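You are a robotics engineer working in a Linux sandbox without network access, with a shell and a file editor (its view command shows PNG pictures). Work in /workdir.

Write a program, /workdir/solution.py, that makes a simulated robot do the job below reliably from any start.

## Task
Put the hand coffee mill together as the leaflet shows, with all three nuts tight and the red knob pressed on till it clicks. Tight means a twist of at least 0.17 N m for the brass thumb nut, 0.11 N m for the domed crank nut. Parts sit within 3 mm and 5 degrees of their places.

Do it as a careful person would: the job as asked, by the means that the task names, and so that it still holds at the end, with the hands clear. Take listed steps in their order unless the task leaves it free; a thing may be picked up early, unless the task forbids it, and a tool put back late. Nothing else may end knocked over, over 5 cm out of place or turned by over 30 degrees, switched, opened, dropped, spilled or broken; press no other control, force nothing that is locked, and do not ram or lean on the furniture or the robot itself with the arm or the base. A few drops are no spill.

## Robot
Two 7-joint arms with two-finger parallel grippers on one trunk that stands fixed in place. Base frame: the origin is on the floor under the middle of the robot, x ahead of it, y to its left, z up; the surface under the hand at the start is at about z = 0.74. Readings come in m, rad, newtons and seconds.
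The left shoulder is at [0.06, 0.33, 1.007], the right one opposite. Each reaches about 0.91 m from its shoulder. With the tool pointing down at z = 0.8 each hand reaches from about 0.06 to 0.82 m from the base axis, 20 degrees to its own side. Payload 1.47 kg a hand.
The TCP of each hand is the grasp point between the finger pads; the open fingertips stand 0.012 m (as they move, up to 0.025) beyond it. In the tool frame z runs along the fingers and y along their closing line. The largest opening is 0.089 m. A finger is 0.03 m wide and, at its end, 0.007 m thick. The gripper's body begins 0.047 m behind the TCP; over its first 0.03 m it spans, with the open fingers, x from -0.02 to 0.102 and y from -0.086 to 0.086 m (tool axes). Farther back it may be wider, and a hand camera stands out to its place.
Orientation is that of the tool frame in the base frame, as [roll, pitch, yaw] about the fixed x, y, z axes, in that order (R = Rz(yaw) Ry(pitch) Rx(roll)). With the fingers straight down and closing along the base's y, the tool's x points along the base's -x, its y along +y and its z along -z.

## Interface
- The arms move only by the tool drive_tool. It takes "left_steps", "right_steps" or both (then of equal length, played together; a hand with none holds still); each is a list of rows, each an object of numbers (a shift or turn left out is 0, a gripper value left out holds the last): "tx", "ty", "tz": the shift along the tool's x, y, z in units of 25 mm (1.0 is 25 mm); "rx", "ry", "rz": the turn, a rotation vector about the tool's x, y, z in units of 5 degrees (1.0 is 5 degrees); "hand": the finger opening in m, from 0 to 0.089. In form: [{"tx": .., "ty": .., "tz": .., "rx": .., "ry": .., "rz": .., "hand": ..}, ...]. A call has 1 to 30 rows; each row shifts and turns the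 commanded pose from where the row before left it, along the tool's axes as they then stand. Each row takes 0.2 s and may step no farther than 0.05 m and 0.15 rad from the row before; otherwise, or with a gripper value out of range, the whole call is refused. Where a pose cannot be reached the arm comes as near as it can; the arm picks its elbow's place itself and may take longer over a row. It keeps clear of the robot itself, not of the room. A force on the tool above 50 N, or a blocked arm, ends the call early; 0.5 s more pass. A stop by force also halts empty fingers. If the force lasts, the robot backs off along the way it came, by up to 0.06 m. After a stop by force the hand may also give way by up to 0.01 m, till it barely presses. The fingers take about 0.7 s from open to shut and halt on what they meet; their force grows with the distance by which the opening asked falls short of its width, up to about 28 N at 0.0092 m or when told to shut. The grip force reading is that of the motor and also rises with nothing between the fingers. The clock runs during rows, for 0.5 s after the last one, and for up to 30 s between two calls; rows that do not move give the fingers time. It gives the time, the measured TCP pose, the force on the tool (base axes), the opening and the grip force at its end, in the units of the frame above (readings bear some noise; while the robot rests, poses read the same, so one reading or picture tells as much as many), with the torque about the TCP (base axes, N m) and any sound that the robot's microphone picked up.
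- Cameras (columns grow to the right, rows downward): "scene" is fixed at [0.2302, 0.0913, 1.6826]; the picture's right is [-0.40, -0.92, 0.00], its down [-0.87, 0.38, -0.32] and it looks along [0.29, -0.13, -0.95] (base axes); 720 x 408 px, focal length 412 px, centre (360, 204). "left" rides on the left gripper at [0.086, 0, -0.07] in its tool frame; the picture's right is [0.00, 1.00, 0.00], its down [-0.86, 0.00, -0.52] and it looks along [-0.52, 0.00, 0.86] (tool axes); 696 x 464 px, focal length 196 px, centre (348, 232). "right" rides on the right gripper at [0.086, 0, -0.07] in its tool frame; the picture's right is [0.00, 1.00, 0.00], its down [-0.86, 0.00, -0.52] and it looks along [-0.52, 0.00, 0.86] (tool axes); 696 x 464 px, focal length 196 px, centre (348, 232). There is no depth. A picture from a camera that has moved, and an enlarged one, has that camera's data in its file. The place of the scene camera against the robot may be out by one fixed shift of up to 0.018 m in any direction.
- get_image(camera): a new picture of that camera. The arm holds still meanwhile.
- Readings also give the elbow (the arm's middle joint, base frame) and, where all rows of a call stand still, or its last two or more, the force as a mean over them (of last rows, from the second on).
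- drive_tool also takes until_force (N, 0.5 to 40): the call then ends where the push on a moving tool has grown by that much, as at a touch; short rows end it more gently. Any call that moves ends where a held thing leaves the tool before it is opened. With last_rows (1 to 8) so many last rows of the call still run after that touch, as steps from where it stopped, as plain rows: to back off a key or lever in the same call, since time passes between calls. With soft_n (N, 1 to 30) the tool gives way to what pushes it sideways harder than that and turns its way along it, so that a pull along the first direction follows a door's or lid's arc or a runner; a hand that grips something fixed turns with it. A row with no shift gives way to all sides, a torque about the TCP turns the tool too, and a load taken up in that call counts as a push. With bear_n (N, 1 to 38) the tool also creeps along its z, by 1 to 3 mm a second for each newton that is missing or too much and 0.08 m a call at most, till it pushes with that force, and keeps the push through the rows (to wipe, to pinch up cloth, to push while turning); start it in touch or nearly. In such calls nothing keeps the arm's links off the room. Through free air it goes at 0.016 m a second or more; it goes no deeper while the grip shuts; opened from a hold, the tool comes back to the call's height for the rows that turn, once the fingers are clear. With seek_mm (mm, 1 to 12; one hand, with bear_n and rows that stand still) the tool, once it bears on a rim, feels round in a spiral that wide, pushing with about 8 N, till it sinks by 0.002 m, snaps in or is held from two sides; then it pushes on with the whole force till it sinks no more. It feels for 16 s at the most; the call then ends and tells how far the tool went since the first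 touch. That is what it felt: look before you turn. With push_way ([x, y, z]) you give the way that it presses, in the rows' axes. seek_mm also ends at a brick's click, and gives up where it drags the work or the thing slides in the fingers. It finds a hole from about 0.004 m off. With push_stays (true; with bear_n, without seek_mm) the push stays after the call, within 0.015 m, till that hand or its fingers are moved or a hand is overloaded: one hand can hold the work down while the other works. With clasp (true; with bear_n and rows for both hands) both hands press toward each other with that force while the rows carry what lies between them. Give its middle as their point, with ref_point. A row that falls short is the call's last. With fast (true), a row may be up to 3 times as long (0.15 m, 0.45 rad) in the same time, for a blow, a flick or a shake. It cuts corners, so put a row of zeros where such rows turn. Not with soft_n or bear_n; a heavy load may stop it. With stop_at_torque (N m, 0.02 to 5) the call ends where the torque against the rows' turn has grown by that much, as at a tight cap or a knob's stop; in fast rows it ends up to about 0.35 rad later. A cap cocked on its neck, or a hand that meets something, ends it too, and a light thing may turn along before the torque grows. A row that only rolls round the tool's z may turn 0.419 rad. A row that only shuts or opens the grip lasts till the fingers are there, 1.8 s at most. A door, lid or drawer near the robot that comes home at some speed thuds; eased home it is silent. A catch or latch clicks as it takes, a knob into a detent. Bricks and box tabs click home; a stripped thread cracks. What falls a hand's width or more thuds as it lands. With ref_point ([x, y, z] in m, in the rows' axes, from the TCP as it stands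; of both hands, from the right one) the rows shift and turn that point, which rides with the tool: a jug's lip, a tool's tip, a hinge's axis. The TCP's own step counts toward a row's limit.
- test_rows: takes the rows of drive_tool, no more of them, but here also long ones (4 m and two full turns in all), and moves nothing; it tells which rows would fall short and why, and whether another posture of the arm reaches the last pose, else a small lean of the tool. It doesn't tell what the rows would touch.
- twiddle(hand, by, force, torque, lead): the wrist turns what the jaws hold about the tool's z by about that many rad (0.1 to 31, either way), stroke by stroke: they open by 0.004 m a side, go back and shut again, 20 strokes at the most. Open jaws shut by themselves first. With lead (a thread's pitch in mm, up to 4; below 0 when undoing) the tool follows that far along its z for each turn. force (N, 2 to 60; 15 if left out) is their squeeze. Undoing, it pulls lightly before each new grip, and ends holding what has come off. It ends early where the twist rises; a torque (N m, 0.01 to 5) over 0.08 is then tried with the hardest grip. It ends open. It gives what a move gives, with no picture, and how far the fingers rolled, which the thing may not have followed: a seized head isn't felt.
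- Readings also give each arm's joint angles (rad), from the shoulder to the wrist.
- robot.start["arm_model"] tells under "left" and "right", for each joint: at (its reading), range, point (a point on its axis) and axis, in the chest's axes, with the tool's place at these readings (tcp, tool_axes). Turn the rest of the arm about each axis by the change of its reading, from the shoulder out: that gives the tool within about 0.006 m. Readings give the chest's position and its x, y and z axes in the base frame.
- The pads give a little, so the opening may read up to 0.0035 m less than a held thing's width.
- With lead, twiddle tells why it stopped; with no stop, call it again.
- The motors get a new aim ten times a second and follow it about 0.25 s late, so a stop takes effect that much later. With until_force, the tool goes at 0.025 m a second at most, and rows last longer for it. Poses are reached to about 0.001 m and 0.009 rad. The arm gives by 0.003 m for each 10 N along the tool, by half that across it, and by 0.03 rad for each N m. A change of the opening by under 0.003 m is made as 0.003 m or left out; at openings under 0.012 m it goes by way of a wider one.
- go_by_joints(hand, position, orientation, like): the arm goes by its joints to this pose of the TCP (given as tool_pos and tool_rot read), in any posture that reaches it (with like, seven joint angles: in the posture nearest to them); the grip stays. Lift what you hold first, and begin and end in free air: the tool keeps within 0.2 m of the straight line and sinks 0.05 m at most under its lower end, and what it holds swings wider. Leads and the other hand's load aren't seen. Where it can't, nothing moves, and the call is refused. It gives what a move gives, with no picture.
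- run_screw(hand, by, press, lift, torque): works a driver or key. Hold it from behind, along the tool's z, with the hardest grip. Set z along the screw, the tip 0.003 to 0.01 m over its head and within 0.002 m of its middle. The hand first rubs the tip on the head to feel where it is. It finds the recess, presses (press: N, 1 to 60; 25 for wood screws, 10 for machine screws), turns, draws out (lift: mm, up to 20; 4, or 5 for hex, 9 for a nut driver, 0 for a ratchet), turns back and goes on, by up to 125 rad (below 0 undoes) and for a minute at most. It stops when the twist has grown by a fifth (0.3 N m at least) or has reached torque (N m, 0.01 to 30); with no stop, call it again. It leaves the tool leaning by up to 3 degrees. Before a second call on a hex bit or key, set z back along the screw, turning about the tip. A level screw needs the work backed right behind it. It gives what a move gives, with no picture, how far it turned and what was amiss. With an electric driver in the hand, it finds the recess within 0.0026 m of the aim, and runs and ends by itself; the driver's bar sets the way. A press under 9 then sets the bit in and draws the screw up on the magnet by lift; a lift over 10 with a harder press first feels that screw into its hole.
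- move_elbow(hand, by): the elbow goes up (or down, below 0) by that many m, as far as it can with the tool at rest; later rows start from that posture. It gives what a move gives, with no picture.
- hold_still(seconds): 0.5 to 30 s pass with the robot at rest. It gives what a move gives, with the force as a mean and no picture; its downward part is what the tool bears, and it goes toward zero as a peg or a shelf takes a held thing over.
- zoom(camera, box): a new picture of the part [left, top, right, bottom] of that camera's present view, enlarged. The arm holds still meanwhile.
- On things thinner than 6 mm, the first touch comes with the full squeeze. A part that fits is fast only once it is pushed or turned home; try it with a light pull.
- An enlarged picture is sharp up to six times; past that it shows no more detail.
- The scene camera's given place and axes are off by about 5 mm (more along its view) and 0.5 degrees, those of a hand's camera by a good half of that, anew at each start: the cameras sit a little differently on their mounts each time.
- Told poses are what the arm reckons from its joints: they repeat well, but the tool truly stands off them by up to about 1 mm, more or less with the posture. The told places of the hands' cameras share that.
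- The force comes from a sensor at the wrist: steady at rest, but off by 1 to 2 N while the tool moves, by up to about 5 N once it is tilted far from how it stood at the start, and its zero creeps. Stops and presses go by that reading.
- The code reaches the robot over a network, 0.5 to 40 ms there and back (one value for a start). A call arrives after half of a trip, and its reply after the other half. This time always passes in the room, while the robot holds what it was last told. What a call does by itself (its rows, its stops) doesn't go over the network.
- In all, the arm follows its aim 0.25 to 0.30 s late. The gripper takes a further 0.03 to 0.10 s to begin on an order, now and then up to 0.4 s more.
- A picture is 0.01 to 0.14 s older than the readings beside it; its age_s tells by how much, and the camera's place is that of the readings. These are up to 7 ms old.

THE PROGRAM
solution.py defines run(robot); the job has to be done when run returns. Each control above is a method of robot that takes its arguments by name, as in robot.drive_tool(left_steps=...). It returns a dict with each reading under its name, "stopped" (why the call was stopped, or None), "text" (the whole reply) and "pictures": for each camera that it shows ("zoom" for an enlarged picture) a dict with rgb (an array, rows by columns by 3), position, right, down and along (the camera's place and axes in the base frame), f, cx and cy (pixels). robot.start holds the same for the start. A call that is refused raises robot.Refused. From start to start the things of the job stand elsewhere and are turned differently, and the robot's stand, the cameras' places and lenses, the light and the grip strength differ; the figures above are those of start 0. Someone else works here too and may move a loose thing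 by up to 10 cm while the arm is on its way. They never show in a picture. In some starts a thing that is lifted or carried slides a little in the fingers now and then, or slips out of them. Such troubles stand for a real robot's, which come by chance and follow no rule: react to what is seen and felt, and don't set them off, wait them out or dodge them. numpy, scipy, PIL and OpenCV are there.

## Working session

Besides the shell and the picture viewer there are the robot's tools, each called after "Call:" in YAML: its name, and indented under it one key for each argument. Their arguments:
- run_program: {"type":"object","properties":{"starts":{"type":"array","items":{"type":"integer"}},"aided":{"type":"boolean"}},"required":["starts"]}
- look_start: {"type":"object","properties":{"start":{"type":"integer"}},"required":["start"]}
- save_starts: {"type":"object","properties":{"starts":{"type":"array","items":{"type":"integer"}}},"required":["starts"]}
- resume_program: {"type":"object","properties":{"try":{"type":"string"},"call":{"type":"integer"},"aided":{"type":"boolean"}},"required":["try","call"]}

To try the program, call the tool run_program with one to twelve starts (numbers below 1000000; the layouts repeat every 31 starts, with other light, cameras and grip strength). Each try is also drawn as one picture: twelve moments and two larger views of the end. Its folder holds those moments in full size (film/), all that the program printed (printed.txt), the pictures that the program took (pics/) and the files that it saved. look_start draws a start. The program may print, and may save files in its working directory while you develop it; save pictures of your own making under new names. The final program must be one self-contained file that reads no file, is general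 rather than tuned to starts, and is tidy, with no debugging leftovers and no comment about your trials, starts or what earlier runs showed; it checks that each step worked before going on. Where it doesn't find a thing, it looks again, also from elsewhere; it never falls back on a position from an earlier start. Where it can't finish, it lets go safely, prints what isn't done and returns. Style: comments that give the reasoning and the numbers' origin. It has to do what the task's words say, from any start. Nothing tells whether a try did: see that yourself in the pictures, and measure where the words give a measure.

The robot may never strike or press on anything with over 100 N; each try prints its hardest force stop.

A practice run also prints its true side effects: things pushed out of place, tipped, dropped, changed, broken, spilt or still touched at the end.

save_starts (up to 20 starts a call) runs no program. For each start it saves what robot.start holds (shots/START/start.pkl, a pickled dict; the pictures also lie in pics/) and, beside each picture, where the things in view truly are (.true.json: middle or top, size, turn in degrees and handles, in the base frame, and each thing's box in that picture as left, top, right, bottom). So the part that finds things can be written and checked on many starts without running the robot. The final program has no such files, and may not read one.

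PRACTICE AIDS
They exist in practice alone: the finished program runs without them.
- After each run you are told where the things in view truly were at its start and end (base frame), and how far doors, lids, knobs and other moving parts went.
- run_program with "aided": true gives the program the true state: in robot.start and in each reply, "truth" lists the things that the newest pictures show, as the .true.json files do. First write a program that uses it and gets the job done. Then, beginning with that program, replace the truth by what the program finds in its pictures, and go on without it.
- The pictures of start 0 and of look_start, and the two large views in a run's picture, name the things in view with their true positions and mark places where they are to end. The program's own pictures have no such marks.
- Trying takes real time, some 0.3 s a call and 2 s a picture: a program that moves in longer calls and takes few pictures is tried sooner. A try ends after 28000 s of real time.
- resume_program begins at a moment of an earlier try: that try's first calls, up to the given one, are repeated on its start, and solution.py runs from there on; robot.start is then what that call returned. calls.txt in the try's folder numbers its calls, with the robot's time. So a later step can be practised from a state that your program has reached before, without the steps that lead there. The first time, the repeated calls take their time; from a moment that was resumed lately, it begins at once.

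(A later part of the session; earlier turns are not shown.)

```bash
cd /workdir; ls; ls dev; wc -l dev/p*.py; cat dev/build.sh dev/final.sh
```

```text
__pycache__
dev
pics
runs
shots
solution.py
start0
a1.py
a2.py
base.py
build.sh
cal.py
cal2.py
cal3.py
cams37.pkl
camtruth.pkl
d1.py
d2.py
d3.py
dbg.py
e1.py
e2.py
e3.py
e4.py
e5.py
ed.py
final.sh
fing.pkl
fing.py
fing2.py
g1.py
g2.py
g3.py
ident.py
lay.py
lg.sh
m1.py
m2.py
m3.py
meas.py
mont.py
off.py
old
p1_arm.py
p2_vision.py
p3_parts.py
p4_room.py
p5_find.py
p6_hands.py
p7_bench.py
p8_job.py
t1.py
t10.py
t11.py
t12.py
t2.py
t3.py
t4.py
t5.py
t6.py
t7.py
t8.py
t9.py
truth.py
x0.py
x1.py
x2.py
x3.py
x4.py
x5.py
x6.py
x7.py
x8.py
x9.py
   291 dev/p1_arm.py
   343 dev/p2_vision.py
    58 dev/p3_parts.py
   230 dev/p4_room.py
   139 dev/p5_find.py
   301 dev/p6_hands.py
   352 dev/p7_bench.py
   372 dev/p8_job.py
  2086 total
#!/bin/bash
# build.sh ['RESUME="..."; LAST=3'] : development build
cd /workdir/dev
(cat p[1-9]_*.py dbg.py truth.py; echo "$1") > ../solution.py && python3 -m py_compile ../solution.py && wc -l ../solution.py
#!/bin/bash
# final.sh : the self-contained program, without the development lines
cd /workdir/dev
cat p[1-9]_*.py | grep -v '# DEV$' | sed 's/except self.robot.Refused as e:/except self.robot.Refused:/' > ../solution.py && python3 -m py_compile ../solution.py && wc -l ../solution.py
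grep -nE '\blog\(|show\(|DEV|pickle|open\(' ../solution.py | grep -v 'np.log('
```

```bash
cd /workdir; cat dev/p1_arm.py dev/p2_vision.py
```

```text
"""Puts the hand coffee mill together in the order of its leaflet.

Lengths are in mm and angles in rad, in the base frame, unless a comment says otherwise.
The sizes of parts and hand were measured on enlarged, rectified camera pictures.
"""
from itertools import product

import cv2
import numpy as np
from scipy.optimize import least_squares, linear_sum_assignment
from scipy.spatial.transform import Rotation

deg = np.radians
BENCH = 740.0                      # height of the bench top
UP = np.array([0.0, 0.0, 1.0])


class Trouble(Exception):
    """A step did not go as planned; the text says how."""


# ---------------------------------------------------------------- geometry

def spin(vector):
    """The rotation matrix of a rotation vector."""
    return Rotation.from_rotvec(vector).as_matrix()


def spin_of(matrix):
    """The rotation vector of a rotation matrix."""
    return Rotation.from_matrix(matrix).as_rotvec()


def yawed(angle):
    return spin(UP * angle)


def heading(angle):
    return np.array([np.cos(angle), np.sin(angle), 0.0])


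def wrap(angle, period=2 * np.pi):
    return (angle + period / 2) % period - period / 2


def unit(v):
    return v / np.maximum(np.linalg.norm(v, axis=-1, keepdims=True), 1e-9)


class Pose:
    """A place and an orientation; a @ b is b carried along with a."""

    def __init__(self, p, R=None):
        self.p = np.array(p, float)
        self.R = np.eye(3) if R is None else np.array(R, float)

    def __matmul__(self, other):
        return Pose(self.p + self.R @ other.p, self.R @ other.R)

    def __add__(self, shift):
        return Pose(self.p + shift, self.R)

    def __sub__(self, shift):
        return Pose(self.p - shift, self.R)

    def inverse(self):
        return Pose(-self.R.T @ self.p, self.R.T)

    def outward(self, points):
        return np.asarray(points) @ self.R.T + self.p

    def inward(self, points):
        return (points - self.p) @ self.R

    def turned(self, vector, about):
        R = spin(vector)
        return Pose(about + R @ (self.p - about), R @ self.R)

    @property
    def yaw(self):
        return np.arctan2(self.R[1, 0], self.R[0, 0])

    @property
    def tilt(self):
        return np.arccos(np.clip(self.R[2, 2], -1, 1))


def between(a, b, share):
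    return Pose(a.p + share * (b.p - a.p), spin(share * spin_of(b.R @ a.R.T)) @ a.R)


def attitude(azimuth, lean):
    """Tool axes with the fingers leaning from straight down toward `azimuth`.

    The camera is on the upper side, so a lean lifts it clear of the work, and the
    closing line stays level, so upright parts are gripped squarely at any lean.
    """
    return yawed(azimuth) @ spin([0, -lean, 0]) @ np.diag([1.0, -1.0, -1.0])


# ---------------------------------------------------------------- the arms

CAMERA_PITCH = deg(31.13)          # the hand camera looks this far back toward the fingers
CAMERA = Pose([86, 0, -70], np.array([[0, 1, 0],
                                      [-np.cos(CAMERA_PITCH), 0, -np.sin(CAMERA_PITCH)],
                                      [-np.sin(CAMERA_PITCH), 0, np.cos(CAMERA_PITCH)]]).T)
WIDE_OPEN = 88.7
ROW_TURN = 0.13                    # a little under the most that a row may turn


def tip_reach(width):
    """How far the fingertips stand beyond the TCP: they swing on links 54.7 mm long."""
    return 25 - 54.7 + np.sqrt(54.7 ** 2 - (width / 2 - 9.1) ** 2)


def fingertip(point, bearing, lean):
    """The pose of the leaning tool that has the lower edge of its shut fingertips at the point."""
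    R = attitude(bearing, lean)
    return Pose(point - R @ [-14.5, 0, tip_reach(0) + 1], R)


class Arm:
    """One arm: its latest readings, its kinematics and its plain moves."""

    def __init__(self, robot, side, start):
        self.robot, self.side = robot, side
        self.sign = 1 if side == "left" else -1
        self.camera = CAMERA       # in the tool frame, until it is calibrated
        self.wood = None           # the tint that the mill's lid has in this camera
        self.load = self.grasp = self.held = None      # the part in the fingers, their grasp, its pose in the tool frame
        self.read(start)
        self.aim, self.idle_force = self.tool, self.force
        model, chest = start["arm_model"][side], np.array(start["chest position"])
        self.q0 = np.array(model["at"])
        self.limits = np.array(model["range"])
        self.points = (np.array(model["point"]) + chest) * 1000
        self.axes = unit(np.array(model["axis"]))
        self.tool0 = Pose((np.array(model["tcp"]) + chest) * 1000, self.tool.R)

    def read(self, reply):
        get = lambda name: np.array(reply[f"{self.side}_{name}"], float)
        self.tool = Pose(get("tool_pos") * 1000, Rotation.from_euler("xyz", get("tool_rot")).as_matrix())
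        self.force, self.moment = get("contact_force"), get("moment")
        self.width, self.q = float(get("width")) * 1000, get("joint angles")
        self.stopped, self.text = reply.get("stopped"), reply.get("text", "")

    def forward(self, q):
        """Tool places, tool axes, joint points and joint axes for rows of joint angles."""
        R, t = np.tile(np.eye(3), (len(q), 1, 1)), np.zeros((len(q), 3))
        points, axes = [], []
        for point, axis, angle in zip(self.points, self.axes, (q - self.q0).T):
            points.append(R @ point + t)
            axes.append(R @ axis)
            R = R @ spin(axis * angle[:, None])
            t = points[-1] - R @ point
        return R @ self.tool0.p + t, R @ self.tool0.R, np.stack(points, 1), np.stack(axes, 1)

    def solve(self, poses, q, rounds=40):
        """Joint angles for the poses, by damped least squares from the rows of q.

        The spare freedom keeps the elbow upright (third joint near zero). Also gives how
        well each posture serves: 0 if it misses its pose or is close to a joint's end, to full
        stretch or to the trunk, else the Jacobian's smallest singular value.
        """
        p, R = np.array([a.p for a in poses]), np.array([a.R for a in poses])
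        q = np.array(q, float)
        for i in range(rounds + 1):
            p1, R1, points, axes = self.forward(q)
            error = np.c_[(p - p1) / 1000, 0.3 * spin_of(R @ R1.transpose(0, 2, 1))]
            J = np.concatenate([np.cross(axes, p1[:, None] - points) / 1000, 0.3 * axes], 2)
            JJ = J.transpose(0, 2, 1) @ J
            if i == rounds:
                break
            late = i >= rounds - 6
            inverse = J @ np.linalg.inv(JJ + (1e-5 if late else 3e-4) * np.eye(6))
            bias = np.zeros_like(q)
            bias[:, 2] = 0 if late else -0.3 * q[:, 2]
            step = bias + np.einsum("nij,nj->ni", inverse, error - np.einsum("nij,ni->nj", J, bias))
            step *= np.minimum(1, 0.5 / np.maximum(np.abs(step).max(1, keepdims=True), 1e-9))
            q = np.clip(q + step, self.limits[:, 0], self.limits[:, 1])
        room = np.minimum(q - self.limits[:, 0], self.limits[:, 1] - q).min(1)
        good = (np.linalg.norm(error, axis=1) < 5e-4) & (room > 0.12) & (q[:, 3] > 0.6) & (np.abs(q[:, 2]) < 1)
        return q, good * (p[:, 0] > 200) * np.sqrt(np.linalg.eigvalsh(JJ)[:, 0].clip(0))

    def postures(self, poses):
        """The best joint angles for each pose, tried from several postures of the wrist."""
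        wrists = [(0, 0.8, 0), (0, 0.8, 2.3), (0, 0.8, -2.3), (1.2, 0.8, -1.2), (-1.2, 0.8, 1.2), (0, -0.7, 0)]
        seeds = []
        for pose in poses:
            x, y, _ = pose.p - 200 * pose.R[:, 2] - self.points[0]
            seeds += [(-self.sign * np.arctan2(y, x), 0.3, 0, 1.8, *wrist) for wrist in wrists]
        q, merit = self.solve([pose for pose in poses for _ in wrists], seeds)
        rank = np.where(merit > 0, merit - 0.012 * np.abs(q[:, 4]) - 0.003 * np.abs(q[:, 6]), -1)
        best = rank.reshape(len(poses), -1).argmax(1) + len(wrists) * np.arange(len(poses))
        return q[best], merit[best]

    def drive(self, poses, hand=None, **options):
        """Leads the tool through the poses, one row each (units: 25 mm and 5 degrees)."""
        rows = []
        for last, pose in zip([self.aim] + poses, poses):
            step = last.inverse() @ pose
            values = np.r_[step.p / 25, spin_of(step.R) / deg(5)].round(6)
            rows.append(dict(zip(("tx", "ty", "tz", "rx", "ry", "rz"), map(float, values))))
        if hand is not None:
            rows[0]["hand"] = min(hand, WIDE_OPEN) / 1000
        self.read(self.robot.drive_tool(**{self.side + "_steps": rows}, **options))
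        # Rows count from the commanded pose. A stop leaves that on the rows' way, as far as the tool got.
        if {"bear_n", "soft_n"} & set(options) or "is now the measured one" in self.text:
            self.aim = self.tool
        elif self.stopped:
            way = [between(a, b, k) for a, b in zip([self.aim] + poses, poses) for k in np.linspace(0, 1, 21)]
            self.aim = min(way, key=lambda pose: np.linalg.norm(np.r_[pose.p - self.tool.p, 60 * (pose.R - self.tool.R).ravel()]))
        else:
            self.aim = poses[-1]
        # Some calls shift it unseen. The joints follow to 0.5 mm and 6 mrad, and give under a
        # push; any larger gap is taken to be such a shift.
        give = max(np.linalg.norm(self.force - self.idle_force) - 1.2, 0)
        shift, turn = self.tool.p - self.aim.p, spin_of(self.tool.R @ self.aim.R.T)
        shift -= shift.clip(-0.5 - give, 0.5 + give)
        turn -= turn.clip(-0.006 - 0.003 * give, 0.006 + 0.003 * give)
        self.aim = self.aim.turned(turn, self.aim.p) + shift
        self.check_load()

    def check_load(self):
        if self.load and self.width < 4:
            part, self.load = self.load, None
            part.pose, part.lost = self.tool @ self.held, True
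            raise Trouble(f"the {part.kind.name} slipped out of the fingers")

    def follow(self, poses, **options):
        """Drives any number of rows; a stop ends them, and so does a row that falls short."""
        for i in range(0, len(poses), 30):
            self.drive(poses[i:i + 30], **options)
            if self.stopped or np.linalg.norm(self.aim.p - poses[i:i + 30][-1].p) > 9:
                break

    def move(self, goal, step=35.0, **options):
        """Goes straight to the goal in rows of at most `step`."""
        gap = self.aim.inverse() @ goal
        n = int(max(np.linalg.norm(gap.p) / step - 1e-6, np.linalg.norm(spin_of(gap.R)) / ROW_TURN)) + 1
        self.follow([between(self.aim, goal, k / n) for k in range(1, n + 1)], **options)

    def swing(self, goal, q):
        """Goes to the goal by turning all joints evenly to `q`, which keeps them off their ends.

        go_by_joints does just that, unless the curve is wide or sinks (then it is taken in halves) or
        the hand ends level. That last stretch is driven as rows; the elbow sags in them and is raised again.
        """
        angles = np.linspace(self.q, q, 41)
        p, R, _, _ = self.forward(angles)
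        steep = R[:, 2, 2] < -0.25
        wide = np.linalg.norm(p - np.linspace(p[0], p[-1], 41), axis=1).max() > 180 or p[:, 2].min() < p[[0, -1], 2].min() - 40
        k = 20 * wide if steep[-1] else max(np.flatnonzero(steep), default=0) - 1
        if k > 4:
            self.swing(Pose(p[k], R[k]), angles[k])
            return self.swing(goal, q)
        by_rows = not steep[-1]
        if steep[-1]:
            try:
                self.read(self.robot.go_by_joints(hand=self.side, position=(goal.p / 1000).tolist(), like=q.tolist(),
                                                  orientation=Rotation.from_matrix(goal.R).as_euler("xyz").tolist()))
                self.aim = self.tool if self.stopped else goal
                log("BAD POSTURE", q, self.q) if np.abs(q - self.q)[[1, 3, 5]].max() > 0.2 and not self.stopped else 0  # DEV
                self.check_load()
            except self.robot.Refused as e:
                log("REFUSED", e)  # DEV
                by_rows = True
        if by_rows:
            shifts = np.linalg.norm(np.diff(p, axis=0), axis=1) / 24
            turns = np.linalg.norm(spin_of(R[1:] @ R[:-1].transpose(0, 2, 1)), axis=1) / ROW_TURN
            p, R, _, _ = self.forward(np.linspace(self.q, q, int(40 * max(*shifts, *turns)) + 2))
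            self.follow([*map(Pose, p[1:-1], R[1:-1]), goal])
            if not self.stopped and abs(self.q[2] - q[2]) > 0.15:
                self.read(self.robot.move_elbow(hand=self.side, by=0.2))
        self.idle_force = self.force
        if self.stopped or np.linalg.norm(self.tool.p - goal.p) > 5:
            raise Trouble(f"the {self.side} arm did not get to {goal.p.round()}")

    def grip(self, width):
        self.drive([self.aim], hand=width)

    def picture(self, box):
        return View(self.robot.zoom(camera=self.side, box=box)["pictures"]["zoom"], self)

    def look(self, centre, radius):
        """An enlarged picture that holds a ball of this radius round `centre`."""
        x, y, z = (self.tool @ self.camera).inward(np.asarray(centre, float))
        half = int(np.clip(196 * radius * (x * x + y * y + z * z) / max(z, 20) ** 3, 39, 232))
        u = int(np.clip(348 + 196 * x / z, 1.5 * half, 696 - 1.5 * half))
        v = int(np.clip(232 + 196 * y / z, half, 464 - half))
        return self.picture([max(0, u - 3 * half // 2), v - half, min(696, u + 3 * half // 2), v + half])


# ---------------------------------------------------------------- pictures

def hand_blocks(width):
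    """The hand as boxes (low corner, high corner) in the tool frame, fingers first."""
    h, tip = width / 2, tip_reach(width)
    finger = [((-15.5, h, tip - 18), (15.5, h + 7, tip + 1)),
              ((-15.5, h, tip - 38), (15.5, h + 12, tip - 18)),
              ((-19, h, -48), (19, h + 14, tip - 38))]
    # The outer link runs slantwise from the finger's root to an elbow beside the body.
    ys, zs = np.linspace(h + 12, 50 + 0.42 * width, 5), np.r_[np.linspace(tip - 38, -37 - 0.3 * width, 5)[:-1], -80]
    finger += [((-14, ys[k] - 10, zs[k + 1]), (14, ys[k + 1], zs[k])) for k in range(4)]
    mirrored = [((a[0], -b[1], a[2]), (b[0], -a[1], b[2])) for a, b in finger]
    body = [((-31, -53, -90), (31, 53, -47)), ((-38, -50, -150), (38, 50, -90)),
            ((-72, -28, -128), (-38, 28, -78))]
    return np.array(finger + mirrored + body, float)


class View:
    """A picture of a hand camera, with the place of the hand as it was taken."""

    def __init__(self, picture, arm):
        self.rgb, self.f = picture["rgb"], picture["f"]
        self.centre = np.array([picture["cx"], picture["cy"]]) - 0.5     # pixel indices
        self.tool, self.width, self.eye, self.wood = arm.tool, arm.width, arm.tool @ arm.camera, arm.wood
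        self.screens = []          # solids or pieces that hide what lies behind them
        # In the logarithm an edge is as strong in the arm's shadow as in full light.
        self.log = cv2.GaussianBlur(np.log(self.rgb.astype(np.float32) + 12), (0, 0), 0.9)
< truncated lines 321-342 >
...1.5, 170, 3)[:, None]).any(1)
        return seen

    def normals(self, points, tangents, eye=None):
        """Pixels of edge points, and the unit normals of the edges there."""
        uv = self.project(points, eye)
        along = unit(self.project(points + 0.05 * tangents, eye) - uv)
        return uv, np.c_[-along[:, 1], along[:, 0]]

    def nearest_edges(self, uv, normals, reach, rising=False):
        """Offset (pixels) and strength of the best edge within `reach` along each normal."""
        steps = np.arange(-int(2 * reach) - 2, int(2 * reach) + 3) / 2
        cut = self.sample(uv[:, None] + steps[None, :, None] * normals[:, None])
        slope = cut[:, 2:] - cut[:, :-2]
        slope = slope.mean(2).clip(0) if rising else np.sqrt((slope ** 2).mean(2))
        peak = (slope[:, 1:-1] >= slope[:, :-2]) & (slope[:, 1:-1] > slope[:, 2:])
        # Near edges are preferred, so that a strong neighbour does not draw the model off.
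        k = (np.sqrt(slope[:, 1:-1]) * peak * np.exp(-0.7 * (steps[2:-2] / reach) ** 2)).argmax(1)
        i = np.arange(len(uv))
        before, at, after = slope[i, k], slope[i, k + 1], slope[i, k + 2]
        shift = (0.25 * (before - after) / np.minimum(before - 2 * at + after, -1e-6)).clip(-0.5, 0.5)
        return steps[k + 2] + shift, at * peak[i, k]

    def tint(self, points):
        """The median colour at the points, as logarithms: red to green, green to blue, brightness."""
        colours = self.sample(self.project(points)[None])[0]
        return np.median(np.c_[-np.diff(colours), colours.mean(1)], 0)


def edge_field(image, blur, floor):
    """The gradient with its angle doubled, so that it is the same for light-to-dark and dark-to-light.

    Its length tends to 1 for slopes above `floor` (per pixel).
    """
    smooth, mean = cv2.GaussianBlur(image, (0, 0), blur), np.full((1, 3), 1 / 3)
    gx, gy = cv2.Sobel(smooth, -1, 1, 0, scale=1 / 8), cv2.Sobel(smooth, -1, 0, 1, scale=1 / 8)
    a, b = cv2.transform(gx * gx - gy * gy, mean), cv2.transform(2 * gx * gy, mean)
    size = cv2.magnitude(a, b) + floor ** 2
    return a / size, b / size


def robust_step(J, residuals, weights, scale, pull, widths):
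    """One Gauss-Newton step with Cauchy weights and a prior that pulls by `pull`."""
    w = weights / (1 + (residuals / scale) ** 2)
    prior = 1 / np.square(widths)
    return np.linalg.solve(J.T @ (J * w[:, None]) + np.diag(prior), J.T @ (w * residuals) + prior * pull)


# ---------------------------------------------------------------- camera calibration

def finger_outline(width):
    """Points, tangents and outward directions on the edges that the hand shows its camera."""
    h, tip = width / 2, tip_reach(width)
    lines = [((15, h + 2.8, tip), (15, h + 6.2, tip), (0, 0, 1), 6),                # tip
             ((15, h + 7, tip - 1.5), (15, h + 7, tip - 15.5), (0, 1, 0), 12),      # back, thin part
             ((15, h + 11.55, tip - 20), (15, h + 11.55, tip - 32), (0, 1, 0), 12),  # back, thick part
             ((9, h, tip + 1.2), (-9, h, tip + 1.2), (0, -1, 0), 12),               # end of the pad
             ((-15.5, h, tip - 5), (-15.5, h, tip - 30), (0, -1, 0), 14)]           # far side of the pad
    if width < 60:
        lines.append(((15, h + 9, tip - 18), (15, h + 10.8, tip - 18), (0, 0, 1), 6))   # step in the back
    if width < 30:
        lines.append(((29.9, h + 4, -47), (29.9, h + 14, -47), (-1, 0, 0), 16))     # rim of the white body
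    rows = [np.c_[np.linspace(a, b, n), np.tile(unit(np.subtract(b, a)), (n, 1)), np.tile(out, (n, 1))]
            for a, b, out, n in lines]
    rows = np.vstack(rows)
    rows = np.vstack([rows, rows * np.tile([1, -1, 1], 3)])
    return rows[:, :3], rows[:, 3:6], rows[:, 6:]


def camera_from_fingers(views):
    """The camera's true pose in the tool frame, and the share of finger edges that agree.

    The mount is off by several mm, far more than the fits allow. The black fingers stand at
    known places in the tool frame, right where parts are held, so they make the best gauge.
    """
    outlines = [finger_outline(view.width) for view in views]
    mount = lambda x: Pose(CAMERA.p + CAMERA.R @ x[:3], CAMERA.R @ spin(x[3:]))

    # A first guess: the shift that puts dark just inside the outline and light just outside.
    shifts = np.mgrid[-9:9.1:0.6, -9:9.1:0.6, -12:12.1:2].reshape(3, -1).T
    score = np.zeros(len(shifts))
    for view, (points, _, out) in zip(views, outlines):
        grey = cv2.GaussianBlur(view.log.mean(2), (0, 0), 2)
        keep = points[:, 2] > -40
        light, dark = (view.sample(view.project(side[None] - (shifts @ CAMERA.R.T)[:, None], CAMERA), grey)
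                       for side in ((points + 0.8 * out)[keep], (points - 0.8 * out)[keep]))
        score += (light - dark).clip(-0.3, 0.3).sum(1)
    x = np.r_[shifts[score.argmax()], 0, 0, 0]

    nudges = np.diag([0.01] * 3 + [1e-4] * 3)
    for reach in (10, 10, 7, 5, 4, 3, 3, 2, 2):
        J, offsets, weights = [], [], []
        for view, (points, tangents, out) in zip(views, outlines):
            uv, n = view.normals(points, tangents, mount(x))
            n *= np.sign(((view.project(points + 0.1 * out, mount(x)) - uv) * n).sum(1))[:, None]
            offset, strength = view.nearest_edges(uv, n, reach, rising=True)
            J.append(np.array([((view.project(points, mount(x + d)) - uv) * n).sum(1) / d.sum() for d in nudges]).T)
            offsets.append(offset)
            weights.append(strength > 0.04)
        offsets, weights = np.concatenate(offsets), np.concatenate(weights)
        x += robust_step(np.vstack(J), offsets, weights, reach / 3, -x, [4, 4, 8, 0.01, 0.01, 0.01])
    return mount(x), np.mean(weights & (np.abs(offsets) < 0.8))


def camera_from_parallax(camera, tools, sights):
    """Refines a camera by where it saw the middle of the mill's lid from several tool poses.

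    The fingers leave open a slide along the line of sight and a tilt about their tips.
    Gives the camera and the largest disagreement that remains.
    """
    tips = np.array([0, 0, 15.0])
    mount = lambda x: camera.turned(camera.R @ [x[0], x[1], 0], tips) + x[2] * unit(camera.p - tips)

    def errors(x):
        places = np.array([(tool @ mount(x)).outward(sight) for tool, sight in zip(tools, sights)])
        return np.r_[(places - places.mean(0))[:, :2].ravel(), (places[:, 2] - BENCH - LID) / 2]

    best = least_squares(errors, np.zeros(3), loss="soft_l1", f_scale=0.4)
    return mount(best.x), np.abs(best.fun).max()


# ---------------------------------------------------------------- shapes and their fitting

class Turned:
    """A turned piece: a closed profile of (radius, height) about an upright axis at `at`.

    `rims` are the corners whose circles show well from above; `flanks` are the corners from which a
    straight side runs to the next corner and shows as an outline. From the side or below, all count.
    """

    def __init__(self, profile, rims, flanks=(), at=(0, 0, 0)):
        self.profile, self.rims, self.flanks = np.array(profile, float), rims, flanks
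        self.at = np.array(at, float)
        self.low = self.profile[:, 1].min()
        cells = np.round((self.profile - [0, self.low]) * 10).astype(np.int32)
        solid = np.zeros(cells.max(0)[::-1] + 4, np.uint8)
        cv2.fillPoly(solid, [cells + [0, 1]], 1)
        self.solid = cv2.erode(solid, np.ones((3, 3), np.uint8)) > 0      # cells of 0.1 mm

    def holds(self, points):
        d = points - self.at
        i = np.round((d[..., 2] - self.low) * 10 + 1).astype(int).clip(0, self.solid.shape[0] - 1)
        j = np.round(np.hypot(d[..., 0], d[..., 1]) * 10).astype(int).clip(0, self.solid.shape[1] - 1)
        return self.solid[i, j]

    def edges(self, eye):
        eye, rims, flanks = eye - self.at, list(self.rims), self.flanks
        if unit(eye - self.low * UP)[2] < 0.55:
            rims = np.flatnonzero(self.profile[:, 0] > 0)
            flanks = np.flatnonzero((np.diff(self.profile[:, 1]) > 2) & (self.profile[1:, 0] > 0))
        points, tangents = [np.zeros((0, 3))], [np.zeros((0, 3))]
        for r, z in self.profile[rims]:
            a = np.linspace(0, 2 * np.pi, int(np.clip(5 * r, 24, 90)), endpoint=False)
            points.append(np.c_[r * np.cos(a), r * np.sin(a), np.full_like(a, z)])
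            tangents.append(np.c_[-np.sin(a), np.cos(a), np.zeros_like(a)])
        for k in flanks:
            (r0, z0), (r1, z1) = self.profile[k], self.profile[k + 1]
            # The outline lies where the surface's normal is square to the line of sight.
            cosine = (r0 + (eye[2] - z0) * (r1 - r0) / (z1 - z0)) / max(np.hypot(*eye[:2]), 1e-6)
            if abs(cosine) < 0.9:
                for a in np.arctan2(eye[1], eye[0]) + np.arccos(cosine) * np.array([1, -1]):
                    ends = r0 * heading(a) + z0 * UP, r1 * heading(a) + z1 * UP
                    line = np.linspace(*ends, int(np.clip(abs(z1 - z0), 6, 30)))[1:-1]
                    points.append(line)
                    tangents.append(np.tile(unit(ends[1] - ends[0]), (len(line), 1)))
        return np.vstack(points) + self.at, np.vstack(tangents)


class Block:
    """A box-shaped piece that hides what lies behind or in it."""

    def __init__(self, low, high):
        self.low, self.high = np.array(low) + 0.15, np.array(high) - 0.15

    def holds(self, points):
        return ((points > self.low) & (points < self.high)).all(-1)

    def edges(self, eye):
        return np.zeros((0, 3)), np.zeros((0, 3))


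class Lines:
    """Straight edges, each given by its two ends."""

    def __init__(self, *lines):
        runs = [np.linspace(a, b, int(np.clip(np.linalg.norm(np.subtract(a, b)) / 2, 6, 30)))[1:-1] for a, b in lines]
        self.points = np.vstack(runs)
        self.tangents = np.vstack([np.tile(unit(run[-1] - run[0]), (len(run), 1)) for run in runs])

    def holds(self, points):
        return np.zeros(points.shape[:-1], bool)

    def edges(self, eye):
        return self.points, self.tangents


class Moved:
    """A piece of another shape, at that shape's pose."""

    def __init__(self, piece, pose):
        self.piece, self.pose = piece, pose

    def holds(self, points):
        return self.piece.holds(self.pose.inward(points))

    def edges(self, eye):
        points, tangents = self.piece.edges(self.pose.inward(eye))
        return self.pose.outward(points), tangents @ self.pose.R.T


def visible_edges(shape, eye):
    """The edge points of a shape (a list of pieces) that an eye sees, all in the shape's frame."""
    points, tangents = map(np.vstack, zip(*(piece.edges(eye) for piece in shape)))
    sight = points[:, None] + unit(eye - points)[:, None] * np.geomspace(0.6, 130, 70)[:, None]
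    free = ~np.any([piece.holds(sight).any(1) for piece in shape], 0)
    return points[free], tangents[free]


def edges_in(view, shape, pose):
    points, tangents = visible_edges(shape, pose.inward(view.eye.p))
    points, tangents = pose.outward(points), tangents @ pose.R.T
    seen = view.shows(points)
    return points[seen], tangents[seen]


def matcher(view, pose, pitch):
    """A function that tells how well edge points match the picture, for each of their shifts; `pitch` is its grain."""
    blur = max(0.7 * pitch * view.f / view.eye.inward(pose.p)[2], 0.8)            # pixels
    field = np.dstack(edge_field(view.log, blur, 0.03 / blur))

    def match(points, tangents, shifts):
        _, n = view.normals(points, tangents)
        doubled = np.c_[n[:, 0] ** 2 - n[:, 1] ** 2, 2 * n[:, 0] * n[:, 1]]
        return (view.sample(view.project(points + shifts[:, None]), field) * doubled).sum(2).mean(1)
    return match


def slide_search(view, shape, poses, axes, reach):
    """Scores and poses, best first: each pose shifted along two axes to where its edges match best."""
    pitch = max(0.3, reach / 16)
    match, ticks = matcher(view, poses[0], pitch), np.arange(-reach, reach + 1e-6, pitch)
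    shifts = np.stack(np.meshgrid(ticks, ticks), -1).reshape(-1, 2) @ axes
    results = [(0.0, poses[0])]
    for pose in poses:
        points, tangents = edges_in(view, shape, pose)
        if len(points) >= 12:
            every = len(points) // 150 + 1
            score = match(points[::every], tangents[::every], shifts) - 0.03 * np.linalg.norm(shifts, axis=1) / reach
            results.append((score.max(), pose + shifts[score.argmax()]))
    return sorted(results, key=lambda result: -result[0])


def turn_search(view, shape, pose, reach):
    """The pose turned about the upright, by up to `reach`, to where its edges match best."""
    match, (points, tangents) = matcher(view, pose, 0.5), edges_in(view, shape, pose)
    score = lambda R: match((points - pose.p) @ R.T + pose.p, tangents @ R.T, np.zeros((1, 3)))[0]
    return Pose(pose.p, max(map(yawed, np.arange(-reach, reach, 0.006)), key=score) @ pose.R) if len(points) else pose


def fit(views, shape, pose, widths, search=0.0, frame=np.eye(3), pivot=(0, 0, 0), first=1.2):
    """The pose that lays the shape's edges on those in the pictures, and the share that agree.

    `widths` tells how far the pose may be off: three shifts along and three turns about the
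    columns of `frame`, the turns round the shape's point `pivot`. With `search`, the shifts
    along the first two columns are tried out that far to begin with.
    """
    if search:
        pose = slide_search(views[-1], shape, [pose], frame.T[:2], search)[0][1]
    widths, moved, support = np.maximum(widths, 1e-6), np.zeros(6), 0.0
    for reach in np.r_[first, first, np.geomspace(first, 0.3, 6), 0.3]:
        about = pose.outward(np.array(pivot, float))
        J, offsets, weights = [], [], []
        for view in views:
            points, tangents = edges_in(view, shape, pose)
            if len(points) < 12:
                continue
            scale = view.f / view.eye.inward(points)[:, 2].mean()
            uv, n = view.normals(points, tangents)
            offset, strength = view.nearest_edges(uv, n, max(reach * scale, 1.5))
            motions = [np.tile(axis, (len(points), 1)) for axis in frame.T]
            motions += [np.cross(axis, points - about) for axis in frame.T]
            J.append(np.array([((view.project(points + 1e-3 * m) - uv) * n).sum(1) for m in motions]).T * 1e3 / scale)
            offsets.append(offset / scale)
            weights.append(np.clip(strength / 0.02 - 0.5, 0, 1))
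        if not J:
            return pose, 0.0
        J, offsets, weights = np.vstack(J), np.concatenate(offsets), np.concatenate(weights)
        # Neighbouring points share their errors, so all together count as good to 0.04 mm.
        x = robust_step(J, offsets, weights / (0.04 ** 2 * len(offsets) / 2), reach / 2.5, -moved, widths)
        moved += x
        pose = pose.turned(frame @ x[3:], about) + frame @ x[:3]
        support = np.mean(weights * (np.abs(offsets) < max(0.2, 0.8 / scale)))
    return pose, support
```

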